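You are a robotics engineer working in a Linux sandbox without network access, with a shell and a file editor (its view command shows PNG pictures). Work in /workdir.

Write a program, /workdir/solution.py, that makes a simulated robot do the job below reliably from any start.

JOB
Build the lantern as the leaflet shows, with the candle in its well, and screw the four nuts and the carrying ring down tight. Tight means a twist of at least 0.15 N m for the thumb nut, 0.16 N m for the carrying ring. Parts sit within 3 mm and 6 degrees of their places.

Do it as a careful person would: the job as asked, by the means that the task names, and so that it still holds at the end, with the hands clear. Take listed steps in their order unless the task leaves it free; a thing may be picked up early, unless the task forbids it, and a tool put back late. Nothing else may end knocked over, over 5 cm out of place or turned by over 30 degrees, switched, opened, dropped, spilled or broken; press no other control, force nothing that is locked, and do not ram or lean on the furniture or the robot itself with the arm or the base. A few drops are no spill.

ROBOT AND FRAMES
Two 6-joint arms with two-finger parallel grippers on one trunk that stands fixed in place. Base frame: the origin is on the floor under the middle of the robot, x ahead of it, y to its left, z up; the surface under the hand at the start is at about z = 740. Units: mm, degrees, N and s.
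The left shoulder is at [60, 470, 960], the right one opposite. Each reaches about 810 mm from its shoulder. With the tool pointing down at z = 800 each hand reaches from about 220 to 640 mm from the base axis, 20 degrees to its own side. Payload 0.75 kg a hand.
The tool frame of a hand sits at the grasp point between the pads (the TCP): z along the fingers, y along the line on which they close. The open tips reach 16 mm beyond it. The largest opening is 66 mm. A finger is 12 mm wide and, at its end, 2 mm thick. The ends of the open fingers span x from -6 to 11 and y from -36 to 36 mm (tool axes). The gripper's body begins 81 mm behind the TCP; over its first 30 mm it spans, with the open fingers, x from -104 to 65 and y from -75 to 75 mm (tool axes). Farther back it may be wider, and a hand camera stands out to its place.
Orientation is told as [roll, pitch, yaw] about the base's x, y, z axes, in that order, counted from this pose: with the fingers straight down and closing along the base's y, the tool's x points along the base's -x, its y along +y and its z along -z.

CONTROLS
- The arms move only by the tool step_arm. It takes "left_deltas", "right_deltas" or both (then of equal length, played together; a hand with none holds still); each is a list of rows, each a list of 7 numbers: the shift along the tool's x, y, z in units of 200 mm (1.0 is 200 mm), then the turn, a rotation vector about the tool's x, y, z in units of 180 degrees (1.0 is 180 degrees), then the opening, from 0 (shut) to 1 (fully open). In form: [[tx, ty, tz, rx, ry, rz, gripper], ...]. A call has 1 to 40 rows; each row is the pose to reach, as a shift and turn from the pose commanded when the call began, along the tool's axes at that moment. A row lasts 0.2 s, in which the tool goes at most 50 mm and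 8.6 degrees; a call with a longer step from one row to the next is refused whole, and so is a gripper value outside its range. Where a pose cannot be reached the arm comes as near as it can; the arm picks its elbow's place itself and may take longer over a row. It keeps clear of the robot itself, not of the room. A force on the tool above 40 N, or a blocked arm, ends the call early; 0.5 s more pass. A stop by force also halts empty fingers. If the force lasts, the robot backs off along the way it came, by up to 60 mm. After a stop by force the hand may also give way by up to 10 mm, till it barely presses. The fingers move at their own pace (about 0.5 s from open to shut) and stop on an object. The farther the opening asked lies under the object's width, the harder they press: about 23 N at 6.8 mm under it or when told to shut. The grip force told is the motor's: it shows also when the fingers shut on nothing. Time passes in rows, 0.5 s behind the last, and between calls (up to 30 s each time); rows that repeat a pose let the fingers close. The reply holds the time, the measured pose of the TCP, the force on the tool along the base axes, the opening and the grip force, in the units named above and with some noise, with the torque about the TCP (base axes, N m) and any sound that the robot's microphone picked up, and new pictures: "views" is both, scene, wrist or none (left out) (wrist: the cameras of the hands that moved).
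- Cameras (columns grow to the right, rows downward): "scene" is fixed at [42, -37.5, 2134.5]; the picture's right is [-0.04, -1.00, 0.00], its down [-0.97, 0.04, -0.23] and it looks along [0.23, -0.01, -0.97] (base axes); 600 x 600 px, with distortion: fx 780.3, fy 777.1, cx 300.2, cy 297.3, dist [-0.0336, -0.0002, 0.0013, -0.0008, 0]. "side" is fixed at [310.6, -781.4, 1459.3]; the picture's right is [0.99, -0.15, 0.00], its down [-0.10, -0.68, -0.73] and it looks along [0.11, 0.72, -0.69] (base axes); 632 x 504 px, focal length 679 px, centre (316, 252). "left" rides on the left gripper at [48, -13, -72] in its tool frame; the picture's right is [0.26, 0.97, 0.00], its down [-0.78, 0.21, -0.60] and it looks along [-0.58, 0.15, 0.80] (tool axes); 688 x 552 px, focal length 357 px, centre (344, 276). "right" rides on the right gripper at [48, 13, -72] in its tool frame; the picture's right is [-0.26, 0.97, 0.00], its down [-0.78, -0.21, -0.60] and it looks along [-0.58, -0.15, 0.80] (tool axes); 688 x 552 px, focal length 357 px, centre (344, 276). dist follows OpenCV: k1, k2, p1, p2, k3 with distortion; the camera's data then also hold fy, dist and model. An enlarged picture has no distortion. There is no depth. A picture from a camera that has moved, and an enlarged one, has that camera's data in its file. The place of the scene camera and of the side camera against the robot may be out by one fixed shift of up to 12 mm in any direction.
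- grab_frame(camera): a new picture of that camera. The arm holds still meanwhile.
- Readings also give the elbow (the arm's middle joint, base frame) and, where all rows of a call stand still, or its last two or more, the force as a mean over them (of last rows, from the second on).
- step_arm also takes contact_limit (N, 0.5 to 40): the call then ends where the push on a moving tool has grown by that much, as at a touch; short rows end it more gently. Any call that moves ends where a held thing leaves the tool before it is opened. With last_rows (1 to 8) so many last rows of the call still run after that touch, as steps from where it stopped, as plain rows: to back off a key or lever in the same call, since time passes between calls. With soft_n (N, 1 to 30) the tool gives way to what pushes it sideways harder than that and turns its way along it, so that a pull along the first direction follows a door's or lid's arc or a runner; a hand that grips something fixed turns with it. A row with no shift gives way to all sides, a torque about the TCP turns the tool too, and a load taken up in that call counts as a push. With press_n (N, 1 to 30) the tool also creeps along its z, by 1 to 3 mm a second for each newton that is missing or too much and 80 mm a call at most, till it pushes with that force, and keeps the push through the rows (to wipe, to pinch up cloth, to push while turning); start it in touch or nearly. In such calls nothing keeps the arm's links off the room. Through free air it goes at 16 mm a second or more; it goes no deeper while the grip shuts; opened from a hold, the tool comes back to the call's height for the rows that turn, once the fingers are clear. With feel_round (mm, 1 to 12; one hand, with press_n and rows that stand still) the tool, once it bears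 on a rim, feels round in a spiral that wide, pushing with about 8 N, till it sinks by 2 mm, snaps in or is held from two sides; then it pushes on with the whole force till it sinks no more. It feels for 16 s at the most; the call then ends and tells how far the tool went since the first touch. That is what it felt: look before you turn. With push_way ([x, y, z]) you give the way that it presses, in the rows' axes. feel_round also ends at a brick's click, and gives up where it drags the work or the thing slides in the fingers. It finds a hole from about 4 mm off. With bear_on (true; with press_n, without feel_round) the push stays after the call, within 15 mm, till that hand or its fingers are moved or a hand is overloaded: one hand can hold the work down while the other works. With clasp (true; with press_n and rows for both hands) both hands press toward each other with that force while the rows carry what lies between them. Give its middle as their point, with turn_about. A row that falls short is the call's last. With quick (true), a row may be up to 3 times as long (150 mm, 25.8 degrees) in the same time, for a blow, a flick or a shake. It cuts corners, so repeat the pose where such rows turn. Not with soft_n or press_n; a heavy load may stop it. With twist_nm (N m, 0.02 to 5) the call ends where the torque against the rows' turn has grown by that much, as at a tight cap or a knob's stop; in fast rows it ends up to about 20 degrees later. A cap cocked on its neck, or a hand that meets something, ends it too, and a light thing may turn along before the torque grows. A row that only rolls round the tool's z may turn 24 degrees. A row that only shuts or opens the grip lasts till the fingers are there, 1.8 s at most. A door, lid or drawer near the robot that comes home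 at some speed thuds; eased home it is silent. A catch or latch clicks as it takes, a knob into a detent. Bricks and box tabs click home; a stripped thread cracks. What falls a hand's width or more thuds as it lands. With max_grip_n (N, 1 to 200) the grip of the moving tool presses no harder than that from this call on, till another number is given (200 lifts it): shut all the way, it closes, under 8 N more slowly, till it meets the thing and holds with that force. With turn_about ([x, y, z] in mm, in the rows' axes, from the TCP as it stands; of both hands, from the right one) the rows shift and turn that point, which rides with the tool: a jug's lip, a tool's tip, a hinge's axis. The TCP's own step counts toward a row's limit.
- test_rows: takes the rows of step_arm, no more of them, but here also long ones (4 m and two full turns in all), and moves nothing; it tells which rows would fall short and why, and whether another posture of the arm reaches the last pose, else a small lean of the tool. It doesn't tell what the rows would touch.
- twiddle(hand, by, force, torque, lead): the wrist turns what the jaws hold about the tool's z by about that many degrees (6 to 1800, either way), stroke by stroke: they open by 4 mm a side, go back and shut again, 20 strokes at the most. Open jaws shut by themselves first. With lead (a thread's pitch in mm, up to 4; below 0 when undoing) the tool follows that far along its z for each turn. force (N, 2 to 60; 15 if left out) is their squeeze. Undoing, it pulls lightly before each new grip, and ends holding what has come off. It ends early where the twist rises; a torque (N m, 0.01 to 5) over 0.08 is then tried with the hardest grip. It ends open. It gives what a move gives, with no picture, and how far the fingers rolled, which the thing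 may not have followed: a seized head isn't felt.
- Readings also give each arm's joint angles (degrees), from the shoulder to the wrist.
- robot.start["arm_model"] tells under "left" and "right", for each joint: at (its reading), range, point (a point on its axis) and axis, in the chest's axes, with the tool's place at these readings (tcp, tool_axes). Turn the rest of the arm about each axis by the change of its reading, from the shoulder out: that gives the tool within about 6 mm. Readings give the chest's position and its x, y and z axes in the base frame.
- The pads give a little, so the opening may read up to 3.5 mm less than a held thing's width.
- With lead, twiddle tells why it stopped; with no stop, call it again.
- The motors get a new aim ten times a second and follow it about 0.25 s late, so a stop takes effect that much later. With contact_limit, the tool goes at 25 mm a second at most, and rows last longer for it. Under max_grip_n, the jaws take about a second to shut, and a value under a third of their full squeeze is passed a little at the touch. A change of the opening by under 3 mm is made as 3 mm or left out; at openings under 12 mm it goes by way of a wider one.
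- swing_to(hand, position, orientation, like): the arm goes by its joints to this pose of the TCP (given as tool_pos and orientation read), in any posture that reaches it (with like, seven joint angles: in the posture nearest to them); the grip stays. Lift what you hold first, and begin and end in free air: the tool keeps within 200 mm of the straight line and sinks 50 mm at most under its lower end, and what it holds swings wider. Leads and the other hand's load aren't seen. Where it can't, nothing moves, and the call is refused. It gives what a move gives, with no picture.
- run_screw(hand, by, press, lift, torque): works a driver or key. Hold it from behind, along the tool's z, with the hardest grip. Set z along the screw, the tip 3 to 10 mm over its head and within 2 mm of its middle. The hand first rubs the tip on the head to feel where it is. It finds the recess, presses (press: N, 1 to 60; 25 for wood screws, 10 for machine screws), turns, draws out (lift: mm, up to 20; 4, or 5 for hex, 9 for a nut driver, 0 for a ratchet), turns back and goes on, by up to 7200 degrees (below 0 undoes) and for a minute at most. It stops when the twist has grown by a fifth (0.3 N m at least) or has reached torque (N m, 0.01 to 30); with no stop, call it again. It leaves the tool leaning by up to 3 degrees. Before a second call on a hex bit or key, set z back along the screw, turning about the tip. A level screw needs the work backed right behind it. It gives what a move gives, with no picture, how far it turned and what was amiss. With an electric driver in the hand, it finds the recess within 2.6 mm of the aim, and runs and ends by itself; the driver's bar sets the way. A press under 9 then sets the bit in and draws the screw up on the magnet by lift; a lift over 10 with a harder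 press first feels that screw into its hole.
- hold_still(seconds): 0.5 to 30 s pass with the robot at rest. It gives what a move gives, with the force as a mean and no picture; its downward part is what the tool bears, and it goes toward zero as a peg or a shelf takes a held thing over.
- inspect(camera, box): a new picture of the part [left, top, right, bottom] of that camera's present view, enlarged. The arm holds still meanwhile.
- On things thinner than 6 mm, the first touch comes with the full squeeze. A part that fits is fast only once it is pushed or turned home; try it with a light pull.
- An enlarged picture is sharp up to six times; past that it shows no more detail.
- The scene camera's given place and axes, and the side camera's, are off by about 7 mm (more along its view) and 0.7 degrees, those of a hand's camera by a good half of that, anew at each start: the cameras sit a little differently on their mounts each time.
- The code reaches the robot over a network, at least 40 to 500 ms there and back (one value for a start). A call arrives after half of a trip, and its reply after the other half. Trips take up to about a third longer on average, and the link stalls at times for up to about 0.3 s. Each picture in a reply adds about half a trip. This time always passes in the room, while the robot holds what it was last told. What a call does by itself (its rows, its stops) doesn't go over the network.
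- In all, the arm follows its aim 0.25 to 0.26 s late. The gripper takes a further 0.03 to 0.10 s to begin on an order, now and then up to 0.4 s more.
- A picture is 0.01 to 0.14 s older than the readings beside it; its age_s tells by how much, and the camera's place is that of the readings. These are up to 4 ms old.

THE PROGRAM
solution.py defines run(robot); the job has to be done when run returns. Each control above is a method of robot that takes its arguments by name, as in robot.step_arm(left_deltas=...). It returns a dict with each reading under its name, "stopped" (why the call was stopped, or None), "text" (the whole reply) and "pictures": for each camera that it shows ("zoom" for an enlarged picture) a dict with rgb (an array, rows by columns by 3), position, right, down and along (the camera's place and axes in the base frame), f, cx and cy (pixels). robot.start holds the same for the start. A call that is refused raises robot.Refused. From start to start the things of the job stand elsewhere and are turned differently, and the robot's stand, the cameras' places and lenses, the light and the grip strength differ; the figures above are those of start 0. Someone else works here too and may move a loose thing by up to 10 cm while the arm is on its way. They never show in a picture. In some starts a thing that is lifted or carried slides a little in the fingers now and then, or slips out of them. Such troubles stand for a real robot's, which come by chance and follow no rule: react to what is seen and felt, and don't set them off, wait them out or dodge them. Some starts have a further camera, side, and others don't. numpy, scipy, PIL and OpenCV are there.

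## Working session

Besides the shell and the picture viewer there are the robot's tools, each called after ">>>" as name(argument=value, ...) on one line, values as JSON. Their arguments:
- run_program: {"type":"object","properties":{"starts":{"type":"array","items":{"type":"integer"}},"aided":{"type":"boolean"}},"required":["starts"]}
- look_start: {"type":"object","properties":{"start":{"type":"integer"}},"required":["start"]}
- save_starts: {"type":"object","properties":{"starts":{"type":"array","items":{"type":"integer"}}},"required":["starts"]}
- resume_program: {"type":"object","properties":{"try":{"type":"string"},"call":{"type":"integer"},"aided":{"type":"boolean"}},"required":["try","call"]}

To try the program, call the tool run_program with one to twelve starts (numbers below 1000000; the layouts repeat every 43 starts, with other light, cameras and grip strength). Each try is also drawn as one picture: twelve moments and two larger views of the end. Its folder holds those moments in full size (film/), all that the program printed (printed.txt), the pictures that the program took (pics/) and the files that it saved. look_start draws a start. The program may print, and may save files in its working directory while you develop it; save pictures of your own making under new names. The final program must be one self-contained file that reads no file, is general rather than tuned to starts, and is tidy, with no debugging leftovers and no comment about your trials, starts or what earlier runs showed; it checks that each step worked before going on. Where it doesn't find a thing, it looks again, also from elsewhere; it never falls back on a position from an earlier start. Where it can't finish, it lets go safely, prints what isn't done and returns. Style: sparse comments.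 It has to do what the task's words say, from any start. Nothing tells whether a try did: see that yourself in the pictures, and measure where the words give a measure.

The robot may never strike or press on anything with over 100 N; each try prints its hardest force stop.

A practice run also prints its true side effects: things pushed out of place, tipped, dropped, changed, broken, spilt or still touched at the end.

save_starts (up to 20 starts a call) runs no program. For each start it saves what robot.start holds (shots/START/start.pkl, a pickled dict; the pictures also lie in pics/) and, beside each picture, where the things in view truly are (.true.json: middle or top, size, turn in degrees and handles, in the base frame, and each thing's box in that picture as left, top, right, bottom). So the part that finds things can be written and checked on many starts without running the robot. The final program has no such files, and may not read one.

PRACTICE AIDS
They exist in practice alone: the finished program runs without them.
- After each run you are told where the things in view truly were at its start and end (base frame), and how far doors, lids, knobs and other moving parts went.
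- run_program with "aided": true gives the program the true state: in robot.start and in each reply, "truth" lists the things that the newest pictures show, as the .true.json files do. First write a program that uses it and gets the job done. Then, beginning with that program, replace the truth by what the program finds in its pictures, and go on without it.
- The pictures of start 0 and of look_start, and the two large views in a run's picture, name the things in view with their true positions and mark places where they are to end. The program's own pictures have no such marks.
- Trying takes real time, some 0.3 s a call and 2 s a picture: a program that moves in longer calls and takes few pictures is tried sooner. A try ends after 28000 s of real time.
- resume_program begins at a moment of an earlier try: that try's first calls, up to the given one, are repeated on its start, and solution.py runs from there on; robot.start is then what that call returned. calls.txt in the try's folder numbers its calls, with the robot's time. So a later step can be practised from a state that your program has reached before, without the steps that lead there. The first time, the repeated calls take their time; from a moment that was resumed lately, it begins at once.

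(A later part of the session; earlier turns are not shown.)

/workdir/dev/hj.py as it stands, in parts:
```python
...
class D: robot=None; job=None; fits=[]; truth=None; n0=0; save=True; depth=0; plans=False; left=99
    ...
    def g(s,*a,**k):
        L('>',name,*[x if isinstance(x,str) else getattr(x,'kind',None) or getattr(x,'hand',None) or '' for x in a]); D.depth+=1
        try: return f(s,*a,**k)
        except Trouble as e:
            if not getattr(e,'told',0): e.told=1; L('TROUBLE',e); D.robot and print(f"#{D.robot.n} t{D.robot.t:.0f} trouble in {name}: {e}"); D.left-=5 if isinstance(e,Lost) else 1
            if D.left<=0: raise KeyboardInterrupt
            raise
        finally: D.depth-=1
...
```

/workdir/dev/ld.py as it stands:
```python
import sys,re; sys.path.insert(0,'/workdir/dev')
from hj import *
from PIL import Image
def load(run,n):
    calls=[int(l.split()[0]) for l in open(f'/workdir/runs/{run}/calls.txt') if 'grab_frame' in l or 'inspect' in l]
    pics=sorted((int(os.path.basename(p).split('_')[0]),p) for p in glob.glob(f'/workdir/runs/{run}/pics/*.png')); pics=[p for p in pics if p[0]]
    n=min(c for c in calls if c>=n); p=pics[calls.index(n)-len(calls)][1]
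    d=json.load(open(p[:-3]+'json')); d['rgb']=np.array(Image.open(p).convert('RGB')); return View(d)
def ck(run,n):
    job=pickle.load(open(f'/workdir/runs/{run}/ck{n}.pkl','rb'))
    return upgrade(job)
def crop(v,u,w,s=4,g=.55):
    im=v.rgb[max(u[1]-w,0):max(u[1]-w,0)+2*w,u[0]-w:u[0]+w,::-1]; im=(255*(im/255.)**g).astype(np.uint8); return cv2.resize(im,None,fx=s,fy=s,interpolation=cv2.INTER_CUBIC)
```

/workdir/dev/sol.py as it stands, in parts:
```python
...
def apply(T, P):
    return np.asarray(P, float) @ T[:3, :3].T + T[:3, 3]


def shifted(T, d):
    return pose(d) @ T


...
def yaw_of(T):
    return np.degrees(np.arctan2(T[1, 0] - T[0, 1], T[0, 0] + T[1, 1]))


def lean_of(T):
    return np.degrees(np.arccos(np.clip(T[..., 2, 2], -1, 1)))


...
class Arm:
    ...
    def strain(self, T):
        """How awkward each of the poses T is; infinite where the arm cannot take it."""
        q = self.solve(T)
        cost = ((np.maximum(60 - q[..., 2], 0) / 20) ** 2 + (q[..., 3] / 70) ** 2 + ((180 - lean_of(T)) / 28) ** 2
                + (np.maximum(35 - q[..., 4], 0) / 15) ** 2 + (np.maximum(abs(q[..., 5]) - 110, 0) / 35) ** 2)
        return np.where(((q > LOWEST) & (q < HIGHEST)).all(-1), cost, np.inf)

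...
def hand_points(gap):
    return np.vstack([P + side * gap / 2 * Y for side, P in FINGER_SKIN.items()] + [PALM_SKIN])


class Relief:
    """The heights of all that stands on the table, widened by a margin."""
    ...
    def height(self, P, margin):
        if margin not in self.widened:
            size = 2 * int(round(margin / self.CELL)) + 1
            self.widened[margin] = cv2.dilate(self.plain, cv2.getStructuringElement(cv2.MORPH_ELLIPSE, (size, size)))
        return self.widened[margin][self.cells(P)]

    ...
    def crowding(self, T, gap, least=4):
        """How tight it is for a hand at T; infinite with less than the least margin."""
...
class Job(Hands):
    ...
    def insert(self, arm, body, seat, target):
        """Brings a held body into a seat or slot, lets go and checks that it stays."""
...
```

```bash
cd /workdir; W=170 dev/lg 035_start38 0 130 -s | head -120
```

```text
> survey
#1  L 23r [261,498.9,-151.4,-8.6,-5.7,-20.2,66] -> t5.4 [127,660.1,1115.5] [6.5,-6.6,19.6] F[0.3,1.5,2.2] M[-0.06,0.04,-0.04] gap 66.1 g0.1
DISCOVER base True [481,-21,818] base:0.87/412
DISCOVER rack True [453,140,750] rack+:0.89/1151
DISCOVER board True [487,-225,758] board+:0.91/633
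DISCOVER roof True [479,-380,774] roof:0.96/274
> search 
DISCOVER candle True [496,335,778] candle:0.98/90
DISCOVER cowl True [258,275,748] cowl:0.98/63
DISCOVER nut True [249,-122,746] nut:0.97/40
DISCOVER nut True [339,-252,746] nut:0.75/55
DISCOVER nut True [302,19,746] nut:0.89/53
DISCOVER nut True [295,82,746] nut:0.89/55
DISCOVER ring True [305,-186,748] ring:0.92/132
> calibrate left
#23  L 26r [-127.9,-570.5,67.5,7.3,-27.2,152.1,66] -> t28.4 [449.6,184.1,995.1] [14.2,0.1,-135] F[0.1,0.3,1.7] M[0.07,0.08,-0.02] gap 66.1 g0.1
LOOK l v25 base+:0.82/1551 base:0.93/389 roof:0.89/74
#26  L 15r [-85.6,25.2,-15,8.4,14.5,-88.1,66] -> t33.3 [402.4,110.1,1009.8] [3.8,1.1,-46.2] F[-3.6,4.6,-1.3] M[-0.15,-0.01,0] gap 66.1 g0.1
LOOK l v28 base:0.94/382
#29  L 15r [-22.1,-51.1,-13.2,13.4,-13.7,-89,66] -> t37.7 [382.1,55.1,1010.1] [-15.1,-4.3,43.2] F[3.3,-3,0.9] M[0.06,0.07,-0.01] gap 66.1 g0.0
LOOK l v31 base:0.92/326
> calibrate right
#32  L 25r [-235.8,563.4,-251.3,-20.9,-0.6,24,66] -> t44.1 [126.9,660.7,1116.3] [6.2,-6.9,19.6] F[0.6,1.8,1.1] M[0.15,0.02,-0.01] gap 66.1 g0.1
#33  R 22r [-71.9,564.3,53.4,-18.2,4.2,37.8,66] -> t49.3 [391.6,-165.7,1005.3] [13.9,-0.4,-56.6] F[0.7,0.7,0.7] M[-0.06,0.05,-0.01] gap 66.1 g0.0
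LOOK r v35 base+:0.90/919 base:0.82/55 roof:0.95/249
#36  R 15r [-56,-2.3,-9.3,8.7,7.3,-88.9,66] -> t54.0 [418.9,-216.8,1008.7] [-1.1,-3.4,32.2] F[-3.1,-1.4,-1.7] M[0.02,-0.08,-0.02] gap 66.1 g0.1
LOOK r v38 base:0.95/91 roof:0.92/257
#39  R 15r [-60.4,-84.3,2,0.6,1.2,-89.9,66] -> t58.4 [513.5,-254.9,1011.4] [-2.8,1.9,122] F[-2.6,-1.1,-1] M[0.01,0.08,-0.03] gap 66.1 g0.1
LOOK r v41 base:0.91/399 roof:0.98/55
> search 
CHECKPOINT 41 t58.4 prep
> make_room
> search 
> ferry nut
PLAN nut right cost 0.2 tilt 0/0 camz 0.00 w20.5 spot [0,0,7] to [275,-232,740]
#42  R 16r [-368.9,34.4,210.9,0.7,-2.1,2.6,38.5] -> t67.4 [306.7,40.3,790.2] [-4.3,0.2,119.6] F[0.8,1.6,1.2] M[-0.09,0.06,-0.02] gap 38.1 g0.0
LOOK r v43 base:0.95/19 nut:0.76/54 | at [302.8,18.9,746.5] y0 true [312,22,746] z740.0 y-127 t0
#44  R 3r [-0.2,5.2,26.7,-0.7,-0.8,0,38.5] -> t69.1 [303.9,38.6,764.2] [-3.8,-0.7,119.7] F[0.6,0.3,1.3] M[-0.08,0.04,-0.01] gap 38.1 g0.2
#45  R 3r [-4.2,1.8,3.3,0.1,-0.2,0.1,38.5] -> t70.4 [301.2,37.2,756.1] [-3.2,-0.3,119.7] F[-1.4,-3.5,0.1] M[-0.04,-0.04,0.01] gap 38.1 g0.0
#46  R 2r [-3.2,-6.2,-15,1.4,-1.1,0.2,38.5] -> t71.6 [301.5,38,756.5] [-3.4,-0.5,119.3] F[0.7,0.3,-0.5] M[-0.04,-0.01,-0.01] gap 38.1 g0.0
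#47  R 2r [-0.1,-1.1,-1.8,0,-0.1,-0.6,38.5] -> t72.7 [301.8,38.9,757] [-3.5,-0.7,119.7] F[1.6,3.8,-2.4] M[-0.15,-0.01,0] gap 38.1 g0.2
#48  R 2r [0,0,0,0,0,0,0] -> t73.9 [301.8,39.2,757.4] [-3.6,-0.7,119.7] F[0.98,2.26,-0.36] M[-0.05,0.02,0.05] gap 18.5 g23.2
#49  R 3r [-0.5,-0.8,-20.7,-0.1,0.1,0,0] -> t75.2 [300.9,37,774.3] [-3.1,-0.3,119.6] F[-0.2,0,-2.7] M[0.08,-0.03,-0.01] gap 18.5 g23.3
> set_down right nut 
#50  R 12r [212,146.7,-7.9,-0.7,1.2,29.9,0] -> t78.5 [282.2,-209.1,786.6] [-3.1,-3.2,89.9] F[-0.2,-0.2,1.1] M[0.05,-0.02,-0.01] gap 18.5 g23.2
LOOK r v51 nut:0.90/40 | at [274.7,-229.2,775.2] y-30 true [285,-225,775] z768.0 y-158 t2
#52  R 4r [2.7,2.6,25.1,-0.4,0.3,-0.9,0] -> t80.3 [281,-210.4,761.5] [-2.7,-2.8,91.1] F[0,0.3,1.5] M[-0.07,0.06,0.02] gap 18.5 g22.7
#53  R 6r [-0.1,2.1,4.8,-0.1,0.2,0.5,0] -> t82.2 [280.8,-211.1,757.3] [-2.7,-2.5,90.1] F[-1.7,-0.9,9] M[-0.21,0.05,-0.06] gap 18.5 g23.3
#54  R 1r [-0.7,-0.7,-1.1,0,-0,0.2,0] -> t83.1 [280.8,-211,757.3] [-2.7,-2.6,90.1] F[-0.4,-0.1,9.6] M[-0.17,0.02,-0.05] gap 18.5 g22.9
#55  R 2r [0,0,0,0,0,0,34.5] -> t84.4 [279.8,-211.4,756.5] [-2.5,-2.6,90.1] F[-0.29,-0.14,2.34] M[-0.02,0.02,-0.02] gap 34.6 g0.1
#56  R 4r [-6.6,-5.8,-38.4,1,-1.1,0.2,34.5] -> t85.8 [279.6,-211.9,786.3] [-2.4,-2.6,89.7] F[0.4,-0.8,-2.4] M[0.07,-0.04,0.02] gap 34.6 g0.0
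LOOK r v57 base:0.97/32 nut:0.78/54 | at [274.4,-231.6,746.5] y-30 true [284,-227,746] z740.0 y-157 t0
> ferry nut
PLAN nut left cost 0.5 tilt 0/0 camz 0.00 w20.5 spot [0,0,7] to [371,296,740]
#58  R 25r [429.5,134.2,-361.6,12.5,7.9,108.9,34.5] -> t92.8 [127.3,-659.3,1116.8] [-6.3,-7,-19.8] F[0.2,-0.9,1.2] M[-0.07,0.01,0.01] gap 34.6 g0.1
#59  L 30r [62.4,-633.8,257.3,6.3,2.2,38.4,38.5] -> t99.6 [306.5,85.3,786.1] [3.1,-1.4,-18.6] F[0.7,-0.3,2.2] M[0.09,-0.01,0.02] gap 38.1 g0.0
LOOK l v60 base:0.94/134 nut:0.78/55 | at [298.8,81.8,746.5] y0 true [305,85,746] z740.0 y75 t0
#61  L 3r [-1.6,-0,23.3,0.6,-0.1,-0.3,38.5] -> t101.3 [309,86,762.1] [2.4,-1.4,-18.2] F[-0.3,-0.6,1.5] M[0.12,0.01,-0.03] gap 38.1 g0.1
#62  L 3r [0.2,-4,1.6,0,-0.6,0.3,38.5] -> t102.6 [308.7,85,758.9] [2.7,-1.9,-18.4] F[0,0,0.6] M[0.11,0.03,0.02] gap 38.1 g0.0
#63  L 2r [-1.5,-3,-6.3,0.8,-0.2,0.3,38.5] -> t103.6 [306.7,83.9,759] [2.3,-1.5,-18.7] F[0.1,0.2,-0.4] M[0.02,0.03,0.02] gap 38.1 g0.0
#64  L 2r [0,0,0,0,0,0,0] -> t104.9 [307.1,84,759.1] [2.4,-1.6,-18.6] F[0.46,-0.48,-0.09] M[0.03,0.06,0.01] gap 19.9 g23.0
#65  L 3r [-2.8,0.1,-27.5,0.2,-0.6,-0.3,0] -> t106.2 [307.2,84.2,779.4] [2.6,-1.6,-18.5] F[1.1,-1,-2.4] M[-0.03,-0.04,-0.02] gap 19.9 g22.7
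> set_down left nut 
#66  L 15r [9.6,230,14.5,-1.1,2.5,-29.8,0] -> t110.1 [374,299.4,786.4] [1.7,-0.9,11.3] F[1.4,-0.8,0.8] M[0.05,0.05,0.04] gap 19.9 g22.5
LOOK l v67 nut:0.82/50 | at [370.1,295.8,773.5] y30 true [372,299,774] z767.0 y106 t1
#68  L 4r [0.9,-2.5,23.2,-0.4,-0.9,0.6,0] -> t112.0 [375,297.1,762.5] [1.9,-1.8,10.7] F[0.1,-0.1,0.7] M[0.06,0.09,0.03] gap 19.9 g22.7
#69  L 5r [-0.6,2.7,4.4,-0.1,0.1,-0.4,0] -> t113.6 [374.3,297.5,759.8] [1.9,-1.9,10.6] F[-1,-1.1,8] M[0.06,0.16,0.03] gap 19.9 g22.7
#70  L 1r [-0.1,-1.5,-1.8,0.2,-0.2,0.2,0] -> t114.5 [374.4,297.5,759.7] [1.9,-1.9,10.6] F[-1.1,0.5,8.3] M[0,-0.03,0] gap 19.9 g23.0
#71  L 2r [0,0,0,0,0,0,34.5] -> t115.8 [374.8,297.6,759.1] [1.7,-2.1,10.6] F[0.16,-0.21,2.57] M[0.06,0.08,0.03] gap 35.0 g0.0
#72  L 4r [-6.7,-3.2,-39,1.1,-1.4,-0.1,34.5] -> t117.3 [374.4,297.9,786.5] [1.9,-1.9,10.6] F[-1.1,0.5,-2.7] M[-0.05,-0.06,0] gap 35.0 g0.0
LOOK l v73 nut:0.80/55 | at [370.7,295,746.5] y30 true [373,298,746] z740.0 y105 t0
> move_base
#74  L 17r [-84.1,-248.4,-121.3,12.7,17.7,-74.5,27.5] -> t122.1 [502.6,67.2,914] [-1.7,17.6,85.3] F[-5,3.1,0.2] M[0.09,0.08,-0.04] gap 28.0 g0.0
LOOK l v75 base:0.97/207 | at [475.8,-13.1,818.5] y27 true [483,-8,819] z740.0 y-62 t0
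#76  R 35r [-77.4,678.6,110.9,-34.2,29.1,130.2,27.5] -> t130.4 [441.7,-68.7,938.8] [-0.5,33.5,-152.7] F[0.1,-0.4,1.3] M[-0.05,0.04,0.01] gap 27.6 g0.1
#77  R 2r [-5.9,0.3,11.5,0.4,0.6,0.2,27.5] -> t131.7 [442.5,-68.3,924] [-1,33.8,-153] F[0.7,1,1.6] M[-0.08,0.03,0] gap 27.6 g0.1
LOOK r v78 base:0.89/254 | at [475.8,-13.4,818.5] y27 true [483,-8,819] z740.0 y-62 t0
LOOK l v79 base:0.93/215 | at [475.9,-13.3,818.5] y27 true [483,-8,819] z740.0 y-62 t0
#80  L 4r [-14.3,-0.7,38.7,0.2,0.7,0.7,27.5] -> t133.9 [504.1,64,877.5] [-2.8,18.7,84.4] F[0.4,0.5,1.6] M[0.08,0.09,-0.02] gap 28.0 g0.0
#81  L 2r [-2.3,2.3,1.6,-0.7,-0.3,-0.1,27.5] -> t135.0 [503.1,65.5,874.5] [-2.2,18.8,84.5] F[0.4,-1.3,0.7] M[0,-0.03,0] gap 28.0 g0.1
#82  L 2r [0,0,0,0,0,0,0] -> t136.3 [502.9,65.7,874.2] [-2,18.9,84.6] F[1.44,-1.16,2.44] M[0.06,-0.06,0.06] gap 5.2 g23.0
#83  R 2r [0,0,0,0,0,0,0] -> t137.6 [442,-67,883.4] [-1.8,34,-152.6] F[-0.74,-0.86,4.12] M[-0.06,-0.01,-0.04] gap 5.2 g23.5
#84  L 35r [61.1,136.2,-33.7,-14,0.5,39.8,0] -> t141.6 [466.8,63.9,899.2] [-0.6,17.7,73] F[1,-1,-1.4] M[0,0.04,-0.05] gap 5.2 g23.2
! stopped in row 15 (right hand): the held thing left the tool; the commanded pose is now the measured one
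#85  L 1r [0,0,0,0,0,0,0] -> t142.4 [466.8,64,899.1] [-0.6,17.7,73] F[1.17,-0.54,-0.81] M[-0.1,0.07,0] gap 5.2 g23.1
#86  L 2r [0,0,0,0,0,0,27.5] -> t143.7 [466.8,64,899] [-0.6,17.7,73] F[1.25,-0.83,0.17] M[0.06,0.01,-0.02] gap 27.3 g0.0
#87  R 1r [0,0,0,0,0,0,0] -> t144.6 [369.8,-57.1,915] [-3,33.5,-165.4] F[-0.36,-1.64,0] M[0.06,0,0.07] gap 0.0 g17.7
#88  R 2r [0,0,0,0,0,0,27.5] -> t145.9 [369.5,-56.9,914.9] [-3.1,33.4,-165.6] F[-0.04,-0.49,0.15] M[-0.04,-0.04,-0.01] gap 28.0 g0.1
#89  L 4r [16,-1.9,-50.2,0.9,0.1,-0.4,27.5] -> t147.6 [466.8,64.3,936.3] [0.1,17.4,73.5] F[0,-0.8,-1.6] M[-0.08,-0.07,0.01] gap 27.3 g0.1
LOOK l v90 base:0.21/212! | at [421.3,-10,818.5] y15 true [447,3,829] z740.0 y-64 t7
LOOK r v91 roof:1.00/13 base:0.20/254! | at [421.3,-10,818.5] y15 true [447,3,829] z740.0 y-64 t7
TROUBLE the base did not arrive
> recover
> free_hands
#92  L 35r [-396.8,491.3,-317.4,-13.5,-25.9,52.6,27.5] -> t157.1 [121.8,659.6,1115.3] [5.6,-7,20] F[1.3,1.5,1.5] M[-0.11,-0.02,0.03] gap 27.3 g0.0
> make_room
> search 
> move_base
#96  L 30r [-92.5,-697.2,137.1,12.2,26,-51.9,27.5] -> t171.5 [463.5,64,905] [-0.5,17.4,72.7] F[2.5,-2.6,0.8] M[0.1,0.04,-0.01] gap 27.3 g0.0
LOOK l v97 base+:0.36/574! base:0.27/266!(s27) | at [421.3,-10,818.5] y15 true [447,3,829] z740.0 y-64 t7
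DISCOVER base False [438,-22,818] base:0.17/215!
TROUBLE the base is not where it was
> recover
> free_hands
#98  L 30r [-380.5,495.5,-352,-12.8,-26.1,51.7,27.5] -> t179.8 [125.3,659.8,1119.2] [6.3,-7,20.1] F[0.9,1.8,1.9] M[-0.11,0.01,0.01] gap 27.3 g0.0
> make_room
> search 
DISCOVER base False [490,106,818] base:0.23/410! base:0.46/178!
DISCOVER base False [695,-124,818] base:0.17/401!
#104  R 27r [-3.1,665.6,16.5,-11.1,-2.6,-70.4,66] -> t188.7 [364.8,-41.1,1011.3] [-1.5,-2.4,50.8] F[2.6,5.7,2.2] M[-0.05,0.05,0.04] gap 66.1 g0.1
DISCOVER base False [451,-9,818] base:0.41/407!(s17)
#106  R 19r [-26.6,-89.2,-4.1,16.1,-9.3,-119.3,66] -> t193.8 [452.7,-78.7,1017.6] [-14.8,10,169.4] F[3.2,2.4,0.2] M[0,0.01,0.01] gap 66.1 g0.1
DISCOVER base False [440,5,818] base:0.51/406!
#108  R 29r [-192.3,569.1,-296.3,4.9,-36.4,-166.5,66] -> t201.0 [127,-660.8,1117.5] [-6.1,-6.9,-19.9] F[0.2,-1.2,0.9] M[-0.12,-0.03,-0.04] gap 66.1 g0.2
#109  L 23r [24.4,-588,21,16.4,-13.5,73.3,66] -> t206.3 [311,110.5,1024.7] [4.5,-14.1,-55.5] F[0.9,-1,2] M[0.12,0.04,0] gap 66.1 g0.1
DISCOVER base False [349,81,818] base:0.46/419! base:0.55/93!
#111  L 23r [-91.1,10.1,21.1,21,-5.5,-149,66] -> t212.6 [370.1,41.2,1018.3] [-19.3,22.2,90.5] F[-1,2.3,0.6] M[0.07,0.07,-0.02] gap 66.1 g0.0
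DISCOVER base False [464,119,818] base:0.59/339!(s19)
#113  L 25r [-533.3,113,-392.4,-32.9,-18,74.6,66] -> t219.1 [127.9,659.2,1112.8] [5.9,-6.6,19.8] F[1.5,1.4,2.1] M[0.08,-0.01,0.01] gap 66.1 g0.1
#114  R 22r [-47.1,559.4,53.3,-9.9,-1,-61,66] -> t224.2 [371.2,-164.5,1008.2] [-1.7,-3.1,41] F[-0.3,-0.2,0.9] M[-0.05,0.06,0] gap 66.1 g0.1
```

```bash
cd /workdir; dev/mv 035_start38 3 0.8 75 90 91 97; ls runs/035_start38 | head -40; ls runs/035_start38/film
```

```text
calls.txt
ck41.pkl
film
film.png
log.txt
pics
printed.txt
solution.py
v0025.jpg
v0028.jpg
v0031.jpg
v0035.jpg
v0038.jpg
v0041.jpg
v0043.jpg
v0051.jpg
v0057.jpg
v0060.jpg
v0067.jpg
v0073.jpg
v0075.jpg
v0078.jpg
v0079.jpg
v0090.jpg
v0091.jpg
v0097.jpg
v0166.jpg
v0234.jpg
00_0s.png
01_17s.png
02_67s.png
03_93s.png
04_122s.png
05_157s.png
06_219s.png
07_285s.png
08_347s.png
09_437s.png
10_594s.png
11_698s.png
```

View /workdir/view/a.png

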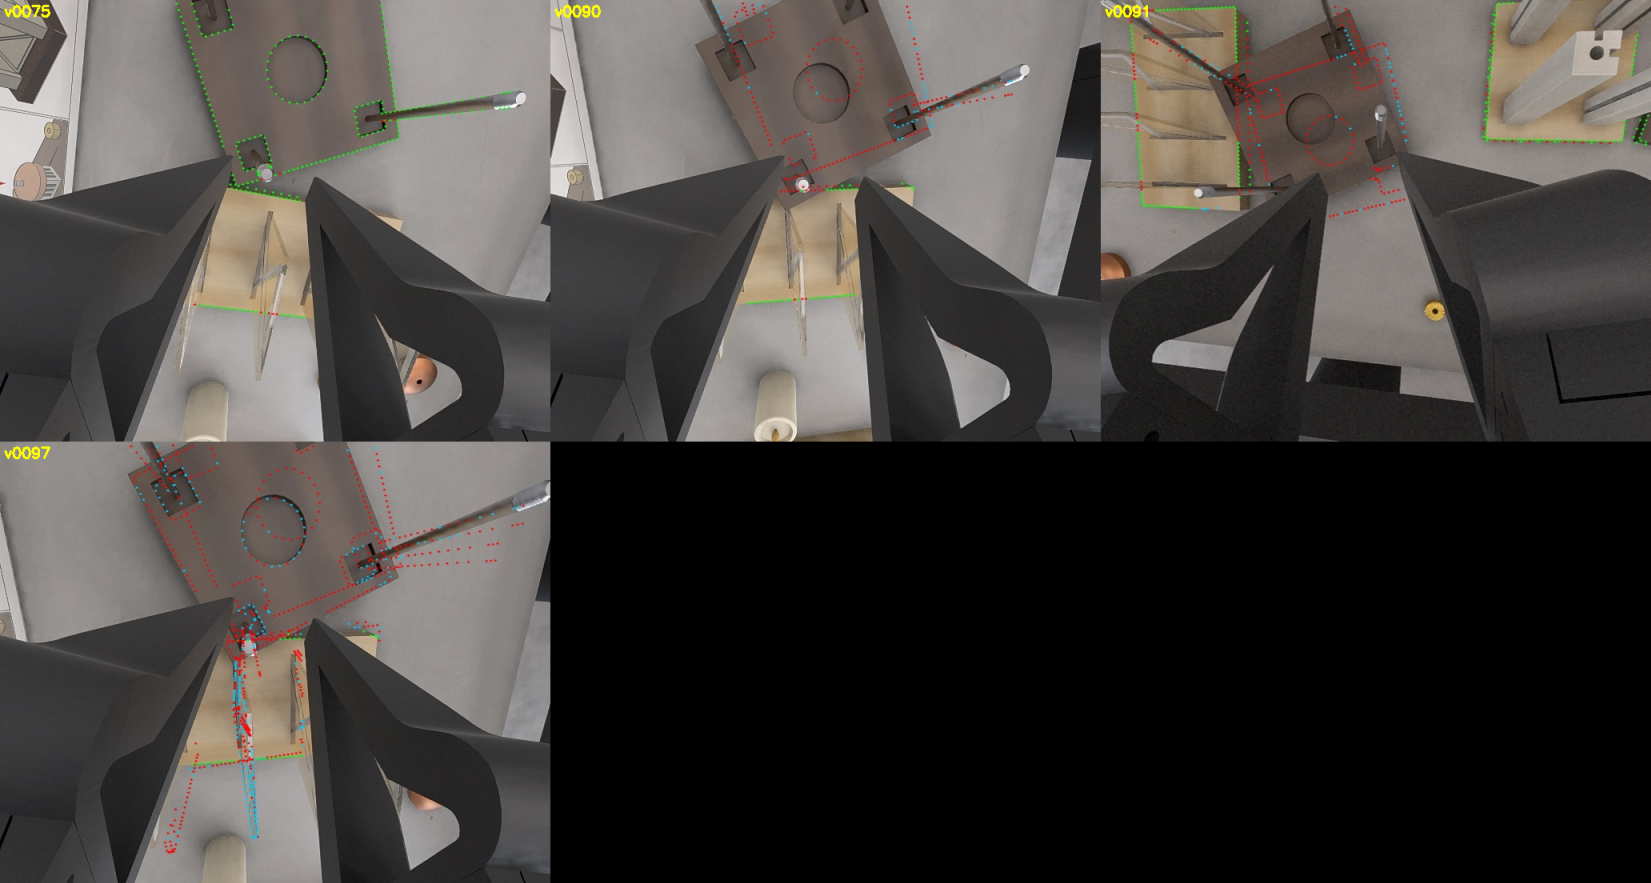

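```bash
cd /workdir; W=200 dev/lg 035_start31 0 9999 | grep -v LOOK | head -150
```

```text
 > survey
1 DISCOVER base False [701,-68,818] base:0.33/425! base:0.32/425!
1 DISCOVER rack True [489,143,750] rack+:0.86/1103
1 DISCOVER board True [529,-219,758] board+:0.87/611
1 DISCOVER roof True [462,-383,774] roof:0.98/274
1 DISCOVER base True [377,-46,818] base:0.92/424
1 > search 
1 DISCOVER candle True [393,371,778] candle:0.87/90
1 DISCOVER cowl True [612,-20,748] cowl:1.00/65
1 DISCOVER nut True [355,-375,746] nut:0.91/57
1 DISCOVER nut True [285,-182,746] nut:0.86/57
1 DISCOVER nut True [630,-309,746] nut:0.75/57
1 DISCOVER nut True [390,-259,746] nut:0.86/56
1 DISCOVER ring True [285,-290,748] ring:0.91/115
1 > calibrate left
31 > calibrate right
41 > search 
41 CHECKPOINT 43 t67.0 prep
41 > make_room
41 > search 
41 > move_base
64 CHECKPOINT 66 t115.1 prep
64 > install post
64 > search 
64 PLAN post right cost 1.6 tilt 0/0 camz 0.00 w22 spot [0,0,78] to [257,-51,759]
75 > enter right post post
82 > lower right post post 
92 CHECKPOINT 93 t173.5 post
92 > install post
92 > search 
92 PLAN post right cost 2.4 tilt 12/12 camz -0.21 w22 spot [0,0,78] to [285,45,759]
100 > enter right post post
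104 > lower right post post 
117 CHECKPOINT 118 t220.3 post
117 > install post
117 > search 
117 PLAN post right cost 3.0 tilt 12/12 camz -0.21 w22 spot [0,0,62] to [381,18,759]
125 > enter right post post
132 > lower right post post 
152 CHECKPOINT 153 t286.7 post
152 > install post
152 > search 
152 PLAN post right cost 2.0 tilt 12/12 camz -0.21 w22 spot [0,0,62] to [352,-77,759]
160 > enter right post post
171 > lower right post post 
179 CHECKPOINT 180 t338.0 post
179 > install candle
179 > search 
179 PLAN candle left cost 1.8 tilt 0/0 camz -0.00 w44 spot [0,0,42] to [322,-14,759]
188 > enter left candle candle
193 > lower left candle candle 
199 CHECKPOINT 200 t377.9 candle
199 > install pane
199 > search 
199 PLAN pane left cost 3.1 tilt 12/12 camz 0.21 w3 spot [0,-0,76] to [307,-62,764]
207 > stand_by left   
208 > enter left pane pane
214 > lower left pane pane 
225 CHECKPOINT 227 t429.1 pane
225 > install pane
225 > search 
225 PLAN pane left cost 0.1 tilt 0/0 camz 0.00 w3 spot [0,0,76] to [273,-0,764]
235 > stand_by left   
236 > enter left pane pane
245 > lower left pane pane 
256 CHECKPOINT 258 t487.2 pane
256 > install pane
256 > search 
256 PLAN pane left cost 0.9 tilt 0/0 camz 0.00 w3 spot [0,0,76] to [335,34,764]
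268 > stand_by left   
269 > enter left pane pane
278 > lower left pane pane 
289 CHECKPOINT 291 t553.5 pane
289 > install pane
289 > search 
289 PLAN pane left cost 3.9 tilt 12/12 camz 0.21 w3 spot [0,0,76] to [370,-28,764]
301 > stand_by left   
302 > enter left pane pane
314 > lower left pane pane 
325 CHECKPOINT 327 t618.6 pane
325 > install roof
325 > search 
325 PLAN roof right cost 0.3 tilt 0/0 camz -0.00 w34 spot [0,0,27] to [321,-15,879]
335 > peek right roof roof
339 > enter right roof roof
357 > lower right roof roof 
363 CHECKPOINT 364 t686.1 roof
363 > install cowl
363 > search 
363 > ferry cowl
363 TROUBLE the cowl cannot be brought to its place
363 > recover
363 > free_hands
365 > install cowl
365 > search 
365 DISCOVER cowl True [618,-16,748] cowl:1.00/64
365 > ferry cowl
365 TROUBLE the cowl cannot be brought to its place
365 > recover
365 > free_hands
365 > install cowl
365 > search 
365 DISCOVER cowl True [618,-16,748] cowl:1.00/64
365 > ferry cowl
365 TROUBLE the cowl cannot be brought to its place
365 > recover
365 > free_hands
365 > install cowl
365 > search 
365 DISCOVER cowl True [618,-16,748] cowl:1.00/65
365 > ferry cowl
365 TROUBLE the cowl cannot be brought to its place
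365 > recover
365 > free_hands
365 > install cowl
365 > search 
365 DISCOVER cowl True [618,-16,748] cowl:1.00/64
365 > ferry cowl
365 TROUBLE the cowl cannot be brought to its place
365 > recover
365 > free_hands
365 > install cowl
365 > search 
365 DISCOVER cowl True [618,-16,748] cowl:1.00/64
365 > ferry cowl
365 TROUBLE the cowl cannot be brought to its place
365 > recover
365 > free_hands
365 > install cowl
365 > search 
365 DISCOVER cowl True [618,-16,748] cowl:1.00/64
365 > ferry cowl
365 TROUBLE the cowl cannot be brought to its place
365 > recover
365 > free_hands
365 > install cowl
365 > search 
365 DISCOVER cowl True [618,-16,748] cowl:1.00/64
365 > ferry cowl
365 TROUBLE the cowl cannot be brought to its place
365 > recover
365 > free_hands
365 > install cowl
365 > search 
365 DISCOVER cowl True [618,-16,748] cowl:1.00/64
365 > ferry cowl
365 TROUBLE the cowl cannot be brought to its place
365 CAL left [ 0.49  0.68 -0.6  -2.75  2.38  2.73] wrist [ 0.43  0.16 -0.89 -0.14  0.09 -0.03] cam [ 1.57  0.6   3.04  0.13  0.43 -0.04]
365 CAL right [-0.91  0.15 -0.2   3.72 -0.74  3.13] wrist [ 2.25  0.72 -0.47  0.07 -0.12  0.07] cam [-3.72  5.55 -2.13 -0.45 -0.31  0.1 ]
365 CPU 73.712796497
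```

```bash
cd /workdir; W=200 dev/lg 035_start33 120 260 -s | head -150
```

```text
#121  R 17r [102.2,-119.4,22.5,-1.6,-1,90.3,40] -> t223.1 [460.6,-173,903.7] [3.3,-1.9,0.1] F[0.5,0.5,1] M[-0.03,0.07,0.01] gap 40.3 g0.0
LOOK r v122 roof:1.00/30 post:0.90/105 | at [454.6,-182.1,810] y-90 true [460,-180,810] z750.0 y-90 t0
#123  R 5r [2.9,-3.3,71.3,0.7,-0.2,-0.5,40] -> t225.5 [461.4,-173.8,833.5] [2.6,-2.2,0.1] F[-0.2,0.4,0.8] M[-0.05,0.08,-0.02] gap 40.3 g0.1
#124  R 3r [1,0.7,5.3,-0.2,0.3,-0.4,40] -> t226.9 [461,-173.3,827.9] [2.8,-2.1,0.6] F[0.1,0.9,0.9] M[-0.08,0.07,0] gap 40.3 g0.0
#125  R 2r [0,0,0,0,0,0,0] -> t228.2 [460.9,-173,827.1] [2.7,-2.1,0.4] F[-0.76,-0.68,2.91] M[0.05,0.09,-0.05] gap 21.4 g22.9
#126  R 4r [-5.5,4,-47.3,-0.8,-1.3,0.2,0] -> t229.8 [459.9,-174.2,854.4] [2.2,-1.5,0.5] F[0.4,-0.1,-1.6] M[0.02,-0.12,-0.01] gap 21.4 g22.8
#127  R 15r [213.1,203.5,-123.9,-0.5,1.4,0.9,0] -> t233.8 [240.4,25.2,994.2] [3.2,-1.7,0] F[0.6,1,1.6] M[-0.08,0,0.03] gap 21.4 g23.3
LOOK r v128 roof:0.99/140 base+:0.91/234 post:0.76/103 | miss [-2.3,1.5,157,2,-0,0.1] true [246,16,976] z916.0 y-91 t2 B[295,-37,819] y179 t0
> enter right post post
#129  R 2r [-2,-2.8,12.6,-0,1.9,0.1,0] -> t235.7 [243.7,23.2,984.2] [3.5,0,-0.6] F[0.2,0.8,0.1] M[-0.09,0.02,-0.01] gap 21.4 g23.5
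#130  R 2r [3.9,0.5,6.7,0.6,0.4,-0.6,0] -> t236.9 [241.8,23.1,978] [3.2,0.2,-0.2] F[0,0.4,0.7] M[-0.06,0.01,-0.02] gap 21.4 g23.2
#131  R 15r [-2.5,-1.9,13.7,1,0.3,0.3,0] -> t240.7 [240.5,21.7,962] [1.7,1,0.1] F[-1,-2.5,0.2] M[-0.16,0.13,0.02] gap 21.4 g23.3
LOOK r v132 roof:0.99/110 base+:0.81/183 post:0.74/104 | miss [-0.6,0.5,125.3,-0.7,-0.9,-0.8] true [244,12,944] z884.0 y-90 t1 B[294,-39,819] y-179 t0
> lower right post post 
#133  R {'contact_limit': 14} 11r [3,-8.2,124.9,0.3,-0.3,-1.2,0] -> t247.4 [239,20.9,841.8] [2.3,0.3,1.1] F[-0.2,1.4,1.8] M[0.13,0.03,-0.02] gap 21.4 g23.6
LOOK r v134 base+:0.94/138 post:0.77/91 | miss [0.5,-0.7,5,-0.4,-0.3,0.4] true [243,11,824] z764.0 y-89 t0 B[294,-38,819] y-180 t0
#135  R 20r [-1.9,0.8,3.4,-0.1,-0.1,-0.6,0] -> t252.8 [239.4,19.8,835.6] [2,0,1.7] F[-2,-3.2,0.7] M[0.19,-0.19,-0.02] gap 21.4 g22.7
LOOK r v136 base+:0.93/135 post:0.80/84 | miss [0.3,-0.3,0.1,-0.4,-0.4,0.8] true [243,10,819] z759.0 y-88 t1 B[294,-39,819] y-179 t0
#137  R 1r [0,0,0,0,0,0,0] -> t254.4 [239.4,19.8,835.6] [1.9,0.1,1.7] F[-1.61,-2.85,0.41] M[0.22,-0.18,-0.02] gap 21.4 g23.6
#138  R 2r [0,0,0,0,0,0,32] -> t255.8 [241.4,19.7,835.2] [2.1,0.1,1.8] F[-0.24,-0.15,0.55] M[-0.04,0,-0.01] gap 32.3 g0.0
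#139  R 7r [-0.6,4.2,-84.4,-0.8,-0.4,-0.3,32] -> t257.9 [240.9,17.7,900.5] [1,0.5,2] F[0.4,-0.3,-2.8] M[0.07,-0.04,-0.01] gap 32.3 g0.0
LOOK r v140 base+:0.89/246 roof:1.00/28 post:0.92/86 | miss [0.1,-0,0.4,0.3,0,0.5] true [243,9,819] z759.0 y-88 t0
CHECKPOINT 140 t257.9 post
> install post
> search 
PLAN post right cost 1.7 tilt 12/12 camz 0.21 w22 spot [0,0,62] to [339,10,759]
#141  R 18r [-278.7,-270.1,9.2,10.7,8.5,-88.3,40] -> t263.0 [527.7,-236.8,896.3] [-1.5,8.7,90.4] F[-0.2,0.6,0.8] M[0.03,0.06,-0.05] gap 40.3 g0.2
LOOK r v142 post:0.95/76 | at [524.4,-252.8,810.1] y90 true [530,-250,810] z750.0 y90 t0
#143  R 5r [-12.1,3.5,67.2,0.4,0.8,-0.5,40] -> t265.5 [526.3,-236.3,829.2] [-1.9,9.6,90.9] F[-0.1,-0.8,0.9] M[-0.01,0.05,-0.01] gap 40.3 g0.1
#144  R 3r [2.7,-2,4.7,-0,0.1,0.5,40] -> t266.9 [526.2,-239.2,823.3] [-1.4,9.9,90.7] F[-2.6,-1.4,0.8] M[-0.02,0.05,0.02] gap 40.3 g0.1
#145  R 2r [-3.2,-1.9,-7.1,1,-0.4,-0.2,40] -> t268.1 [526.8,-238.9,823.5] [-1.7,10.1,90.5] F[-0.7,0,0.6] M[-0.07,0.09,-0.01] gap 40.3 g0.1
#146  R 2r [0,0,0,0,0,0,0] -> t269.5 [527.8,-237.9,823.6] [-2,10,90.6] F[1.26,0.52,0.78] M[-0.08,0.14,-0.04] gap 21.4 g22.9
#147  R 4r [6.4,-3.7,-41,0.6,-0.5,-0.1,0] -> t271.1 [528.2,-238.6,855.1] [-1.7,9.8,91.2] F[2,0.1,-1] M[0.03,-0.08,0.03] gap 21.4 g22.7
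#148  R 20r [-236.8,188.9,-176.3,18.7,-1.2,-88.8,0] -> t275.9 [331.8,23.1,980.6] [-1.7,14,-178] F[2.9,6.3,0.8] M[-0.1,0.05,0.01] gap 21.4 g22.9
LOOK r v149 base+:0.91/223 post:0.78/101 | miss [-2.6,-1.9,145.5,0.7,1,-0.1] true [344,14,964] z904.0 y-179 t1 B[294,-39,819] y-179 t0
> enter right post post
#150  R 2r [-1.7,3.2,3.7,0.5,-0.8,0,0] -> t277.8 [330.3,19.9,977] [-2.2,13.3,-178] F[2.7,5,0.7] M[-0.1,0,-0.03] gap 21.4 g22.6
#151  R 2r [-2.6,-1.4,-1.4,0.3,-0.1,0.3,0] -> t279.0 [329.1,19.5,977.7] [-2.6,13.2,-178.6] F[3.7,6.3,0.6] M[-0.08,0.03,-0.04] gap 21.4 g22.8
#152  R 16r [-2.8,2.5,22.7,-1.7,-0.7,-0.7,0] -> t282.9 [328.3,19.6,973.6] [-2.6,13.3,-178] F[-0.1,0,6.6] M[-0.09,-0.05,0] gap 21.4 g22.6
LOOK r v153 base+:0.95/221 post:0.75/101 | miss [1.6,1,138.4,-0,0.3,0.1] true [341,11,957] z897.0 y-179 t0 B[294,-39,819] y-179 t0
#154  R 4r [2.7,-1.1,-22.6,0.9,0.5,-0.1,0] -> t285.2 [326.7,17.4,981.7] [-2,13.1,-178.1] F[-0.3,-1.1,-1.2] M[0.03,-0.04,-0.03] gap 21.4 g23.1
LOOK r v155 base+:0.92/225 post:0.80/101 | miss [3.7,3.4,146.7,0.5,0.1,-0.1] true [339,9,965] z905.0 y-179 t0 B[294,-39,819] y-179 t0
#156  R 2r [2.8,-3.7,5.9,0.7,0.1,0.1,0] -> t287.0 [327.8,20.9,984.8] [-3,13.4,-177.9] F[-2.6,-3.6,-1.1] M[-0.08,0.01,-0.02] gap 21.4 g23.1
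#157  R 2r [0.2,0.3,4.8,-0.3,-0.2,0.6,0] -> t288.2 [329.4,21.8,982] [-3.2,13.3,-178.3] F[-1.9,-3.8,-1.2] M[0.05,-0.05,0] gap 21.4 g23.1
#158  R 2r [-0.4,2.4,2.7,-0.9,-0.1,-0.5,0] -> t289.3 [330,20.9,978.8] [-2.4,13.1,-178.1] F[-2.8,-6,-1] M[0.07,-0.01,-0.01] gap 21.4 g22.9
#159  R 16r [-3.9,1.4,13.1,-0.5,-0.5,0.1,0] -> t293.4 [330,19.4,965.2] [-1.9,12.7,-178.3] F[-0.4,-0.7,0.6] M[0.02,0.08,-0.03] gap 21.4 g22.8
LOOK r v160 base+:0.93/221 post:0.70/102 | miss [0.4,1.1,129.9,0.4,0.4,-0.1] true [343,11,949] z889.0 y-179 t1 B[294,-40,819] y-179 t0
> lower right post post 
#161  R {'contact_limit': 14} 12r [-28.4,4.6,121.8,0.3,-0.4,0.5,0] -> t300.5 [331,20.3,843.6] [-2.5,12.4,-178.7] F[-0.4,0.4,0.7] M[-0.09,0.04,0.01] gap 21.4 g23.0
LOOK r v162 base+:0.93/131 post:0.79/89 | miss [-0.2,-0,8.4,-0,0.1,-0] true [344,11,827] z767.0 y-179 t0 B[294,-40,819] y-179 t0
#163  R 20r [-1.2,-0.3,3.9,0.3,-0.2,-1.1,0] -> t305.8 [330.8,19.6,839.8] [-3,12.6,-177.6] F[-1.5,-3.4,1.1] M[0.19,-0.23,0.04] gap 21.4 g22.8
LOOK r v164 base+:0.91/133 post:0.86/90 | miss [0.6,0.6,5.5,0.2,-0.6,0.9] true [344,10,824] z764.0 y-178 t1 B[294,-40,819] y-179 t0
#165  R 2r [0,0,0,0,0,0,26] -> t307.9 [329.4,19.1,838.1] [-2.8,12.2,-177.6] F[-1.13,-2.52,0.44] M[0.04,-0.04,0.02] gap 26.4 g0.1
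#166  R 13r [-0.7,-2.7,-2.5,0.9,0.1,-0.3,26] -> t311.3 [329.4,20.5,837.5] [-3,12.1,-177.7] F[-0.7,-0.9,1] M[-0.07,0.02,-0.02] gap 26.4 g0.1
#167  R 2r [1.6,-0.7,-7.9,0.8,1.7,1.3,26] -> t312.5 [328.8,20.4,832.5] [-3.2,13.1,-178.5] F[1.9,3.6,-1.4] M[0.06,0.01,0.01] gap 26.4 g0.1
#168  R 2r [0,0,0,0,0,0,0] -> t313.9 [328.5,20.4,832.6] [-3.3,13.1,-178.5] F[2.43,5.06,-0.46] M[-0.13,0,-0.04] gap 21.5 g23.2
LOOK r v169 base+:0.85/123 post:0.49/90! | miss [2.3,0.2,-1.7,-0.1,-0,-0.2] true [344,11,824] z764.0 y-179 t0 B[295,-39,819] y-179 t0
TROUBLE the post was not seen in the hand
> recover
> free_hands
#170  R 1r [0.1,-0.3,-0,0.1,0,0,0] -> t316.1 [328.5,20.4,833] [-3.4,13.2,-178.5] F[1.2,2.9,-0.2] M[-0.03,-0.04,0.04] gap 21.5 g23.1
#171  R 2r [0,0,0,0,0,0,32] -> t317.4 [329.6,20.3,833.7] [-3.3,13.5,-178.6] F[1.61,3.27,-1.32] M[-0.07,-0.01,0] gap 32.5 g0.0
#172  R 7r [19,-5,-76,0.2,0.2,-0.2,32] -> t319.6 [328.5,18.7,906.7] [-2.8,13.6,-178.4] F[-0.3,0.3,-1.2] M[0.09,-0.07,0.04] gap 32.5 g0.1
LOOK r v173 base+:0.88/314 post:0.86/58 | miss [0.2,-0.5,0.5,-0.2,-0.2,-1.5] true [344,12,819] z759.0 y-180 t0
#174  R 35r [-163.1,655,-294.9,10.7,-21.5,-157.4,32] -> t328.0 [128.9,-662.3,1111.9] [-5.5,-6.7,-19.8] F[-0.1,-1,1.9] M[0.01,0.03,-0.01] gap 32.5 g0.1
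> install post
> search 
PLAN post left cost 1.7 tilt 0/0 camz 0.00 w22 spot [0,0,62] to [339,10,759]
#177  L 30r [34.8,-701.8,125.7,10.7,-1,111.5,40] -> t336.0 [341.6,11.6,898.3] [-1.2,1.6,-91.7] F[3,-3,0.9] M[0.05,0.03,-0.02] gap 40.4 g0.1
LOOK l v178 base+:0.95/332 roof:0.93/135 post:0.92/86 | miss [-0,-0.5,0.4,-0.1,0.2,0.4] true [344,12,819] z759.0 y-180 t0
CHECKPOINT 178 t336.0 post
> install post
> search 
PLAN post right cost 1.4 tilt 0/0 camz 0.00 w22 spot [0,0,62] to [241,-91,759]
#179  L 30r [644.7,-239.5,-201.7,-11.2,1.6,-111.7,40] -> t343.6 [126.6,662.6,1118.6] [6.3,-6.4,19.9] F[1.2,1,1.4] M[-0.08,0.04,0.02] gap 40.4 g0.1
#180  R 27r [-182.3,617,177.7,-9.8,4.7,-20.9,40] -> t349.8 [526.1,-175.3,883.1] [1.8,-0.3,0.6] F[3,1.4,0] M[-0.05,0.05,-0.01] gap 40.6 g0.1
LOOK r v181 post:0.89/105 | at [524.9,-182.5,810] y-1 true [530,-180,810] z750.0 y0 t0
#182  R 4r [-4.2,-3.7,56.8,-0.4,-1.4,1.8,40] -> t352.1 [533.6,-174.6,836.9] [2.3,-2.2,-0.9] F[0.6,0.4,1] M[-0.03,0.09,0.02] gap 40.6 g0.1
#183  R 5r [3.9,3,7.7,-0.3,0.2,-0.7,40] -> t353.9 [531.4,-174.3,827.2] [2.6,-2.5,-0.5] F[1.4,-0.6,1] M[-0.06,0.08,0.02] gap 40.6 g0.1
#184  R 2r [0,0,0,0,0,0,0] -> t355.3 [531.1,-173.9,827] [2.7,-2.4,-0.6] F[1.34,0.29,3.02] M[-0.03,-0.01,0] gap 21.4 g22.7
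#185  R 4r [-5.5,3.5,-50.2,-0.9,-1.5,0,0] -> t356.9 [528.9,-175.7,857.3] [2.4,-1.5,-0.7] F[0.8,0.2,-1.7] M[0.02,-0.08,-0.03] gap 21.4 g22.8
#186  R 15r [284.8,96.1,-121.1,0.4,1.7,-1.9,0] -> t359.5 [497.1,-150.5,1011.8] [2.4,-1.7,-0.1] F[3.6,2.3,1.6] M[-0.07,0.1,0] gap 0.0 g16.2
! heard: thud | stopped in row 6 (right hand): the held thing left the tool; the commanded pose is now the measured one
TROUBLE the arm was stopped on its way
> recover
> free_hands
#187  R 1r [0,0,0,0,0,0,0] -> t360.5 [497,-150.5,1011.7] [2.4,-1.7,-0.1] F[3.16,2.26,1.27] M[-0.04,0.08,0.02] gap 0.0 g16.3
#188  R 2r [0,0,0,0,0,0,12] -> t361.9 [497,-150.5,1011.7] [2.4,-1.7,-0.1] F[2.53,1.78,0.95] M[-0.02,0.08,-0.01] gap 12.0 g0.1
#189  R 5r [14.5,-10.3,-58.2,-0.5,-0.6,0.1,12] -> t363.7 [480.9,-161.6,1057.6] [2.2,-1.3,0] F[1.7,1.2,0] M[0.02,-0.07,0.03] gap 12.0 g0.1
#190  R 22r [349.5,-492.2,-91.2,12.3,-3.6,19.5,12] -> t368.9 [125.8,-659.6,1117.4] [-5.9,-7.1,-19.6] F[0.1,-1.8,2.3] M[0.11,0.03,0.01] gap 12.0 g0.0
> install post
> search 
IDENTIFY post False [510,-139,751] lean 90 v194 post:0.56/139! true [514,-135,759] z740.0 y-90 t97
IDENTIFY post False [508,-126,751] lean 90 v195 true [514,-135,759] z740.0 y-90 t97
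DISCOVER post False [508,-126,751]
IDENTIFY post False [510,-138,751] lean 90 v196 true [514,-135,759] z740.0 y-90 t97
IDENTIFY post False [336,324,751] lean 90 v197 true [344,12,819] z759.0 y-180 t0
IDENTIFY post False [677,463,751] lean 90 v198 true [344,12,819] z759.0 y-180 t0
DISCOVER post False [677,463,751]
IDENTIFY post True [512,-144,751] lean 90 v205 post:0.72/121 true [514,-135,759] z740.0 y-90 t97
DISCOVER post True [512,-144,751] post:0.72/121
> examine post
#206  R 24r [-128.1,591.1,58.2,-12.4,0.3,-56.1,66] -> t402.0 [455.9,-163.2,994.3] [0.5,-2.3,36.7] F[3.1,2.3,1] M[-0.11,0.04,0.03] gap 66.0 g0.1
LOOK r v207 base+:0.88/91
IDENTIFY post True [512,-136,751] lean 90 v207 post:0.79/109 true [514,-135,759] z740.0 y-90 t97
> ferry post
TROUBLE the post cannot be brought to its place
> recover
> free_hands
#208  R 23r [551.4,-201.1,-152.4,12.8,0.5,56.2,66] -> t415.0 [126.9,-657.8,1119.2] [-6.8,-6.6,-19.6] F[0.4,-1.5,1.1] M[0.07,0,-0.01] gap 66.0 g0.0
> install post
> search 
IDENTIFY post False [509,-138,751] lean 90 v212 true [514,-135,759] z740.0 y-90 t97
IDENTIFY post False [506,-138,751] lean 90 v213 post:0.57/139! true [514,-135,759] z740.0 y-90 t97
DISCOVER post False [506,-138,751] post:0.57/139!
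IDENTIFY post False [361,357,751] lean 90 v214 true [344,12,819] z759.0 y-180 t0
IDENTIFY post False [510,-138,751] lean 90 v215 post:0.57/138! true [514,-135,759] z740.0 y-90 t97
IDENTIFY post False [654,432,800] lean 0 v216 true [344,12,819] z759.0 y-180 t0
DISCOVER post False [654,432,800]
IDENTIFY post True [512,-144,751] lean 90 v223 post:0.80/121 true [514,-135,759] z740.0 y-90 t97
DISCOVER post True [512,-144,751] post:0.80/121
> examine post
#224  R 24r [-128.5,590.1,52.4,-12.8,-0.3,-56.1,66] -> t447.2 [457.1,-162.3,991.4] [0.6,-1.4,36.5] F[4.6,2.2,0.6] M[-0.02,0.11,0.02] gap 66.0 g0.0
LOOK r v225 base+:0.92/91
IDENTIFY post True [512,-136,751] lean 90 v225 post:0.82/108 true [514,-135,759] z740.0 y-90 t97
> ferry post
TROUBLE the post cannot be brought to its place
> recover
> free_hands
#226  R 23r [553.5,-202.3,-148.6,12.5,-0.1,56.1,66] -> t459.7 [124.8,-659.4,1117.4] [-6.5,-7,-19.6] F[1,-1.5,2.3] M[0.09,0.03,-0.03] gap 66.0 g0.1
> install post
> search 
IDENTIFY post False [509,-138,751] lean 90 v230 post:0.55/139! true [514,-135,759] z740.0 y-90 t97
IDENTIFY post False [510,-137,751] lean 90 v231 true [514,-135,759] z740.0 y-90 t97
DISCOVER post False [510,-137,751]
IDENTIFY post False [369,372,751] lean 90 v232 true [344,12,819] z759.0 y-180 t0
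IDENTIFY post True [507,-139,751] lean 90 v233 post:0.68/96 true [514,-135,759] z740.0 y-90 t97
DISCOVER post True [507,-139,751] post:0.68/96
> examine post
#234  R 24r [-123,594,52.7,-12.8,-0,-56.8,66] -> t480.9 [454.8,-159.4,994.6] [0.7,-1.6,37] F[3.9,3.3,0.5] M[-0.04,0.09,-0.02] gap 66.0 g0.1
LOOK r v235 base+:0.86/100
IDENTIFY post True [512,-137,751] lean 90 v235 post:0.83/108 true [514,-135,759] z740.0 y-90 t97
> ferry post
TROUBLE the post cannot be brought to its place
> recover
> free_hands
#236  R 23r [554.9,-201.2,-148,12.7,0,56.7,66] -> t493.3 [124.8,-659.5,1114.2] [-6.4,-7,-19.4] F[0.3,-0.3,2.1] M[0.09,0.02,-0.01] gap 66.0 g0.1
> install post
> search 
IDENTIFY post False [509,-138,751] lean 90 v240 true [514,-135,759] z740.0 y-90 t97
```

```bash
cd /workdir; dev/mv 035_start33 2 1 207 225; cat > /tmp/c31.py <<'E'
import sys; sys.path.insert(0,'/workdir/dev')
from ld import *
job=ck('035_start31',364); w=job.world
for b in w.bodies: print(b.kind,np.round(b.p),round(yaw_of(b.T)))
cowl=w.one('cowl'); g=GRASPS['cowl']; rel=Relief(w,[cowl])
for arm in job.arms:
    picks=cowl.T@g.taken; st=arm.strain(picks); ks=np.flatnonzero(np.isfinite(st))
    print(arm.hand,len(ks))
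    rows=[]
    for k in ks:
        P=apply(picks[k],hand_points(g.opening)); r=(P[:,2]-rel.height(P,0)); i=r.argmin()
        rows.append((round(float(st[k]),1),round(180-lean_of(picks[k])),rel.crowding(picks[k],g.opening,4),rel.crowding(picks[k],g.opening,0),np.round(P[i]).tolist(),round(float(r[i]),1),np.isfinite(arm.strain(shifted(picks[k],50*Z)))))
    for r in sorted(rows,key=lambda r:r[0])[:25]: print(r)
E
python3 /tmp/c31.py
```

```text
base [320. -14. 740.] -16
post [355. -76. 759.] 75
post [286.  47. 759.] -105
post [259. -49. 759.] -16
post [381.  21. 759.] 164
board [ 542. -211.  740.] 0
rack [501. 154. 740.] 0
roof [321. -14. 879.] 75
pane [307. -62. 764.] -15
pane [272.  -1. 764.] 74
pane [334.  34. 764.] -16
pane [370. -28. 764.] 74
nut [ 361. -373.  740.] 0
nut [ 291. -180.  740.] 0
nut [ 638. -306.  740.] 0
nut [ 398. -257.  740.] 0
cowl [618. -16. 740.] 0
candle [321. -15. 759.] -31
ring [ 299. -268.  754.] -17
leaflet [676.  45. 740.] 3
left 0
right 0
```

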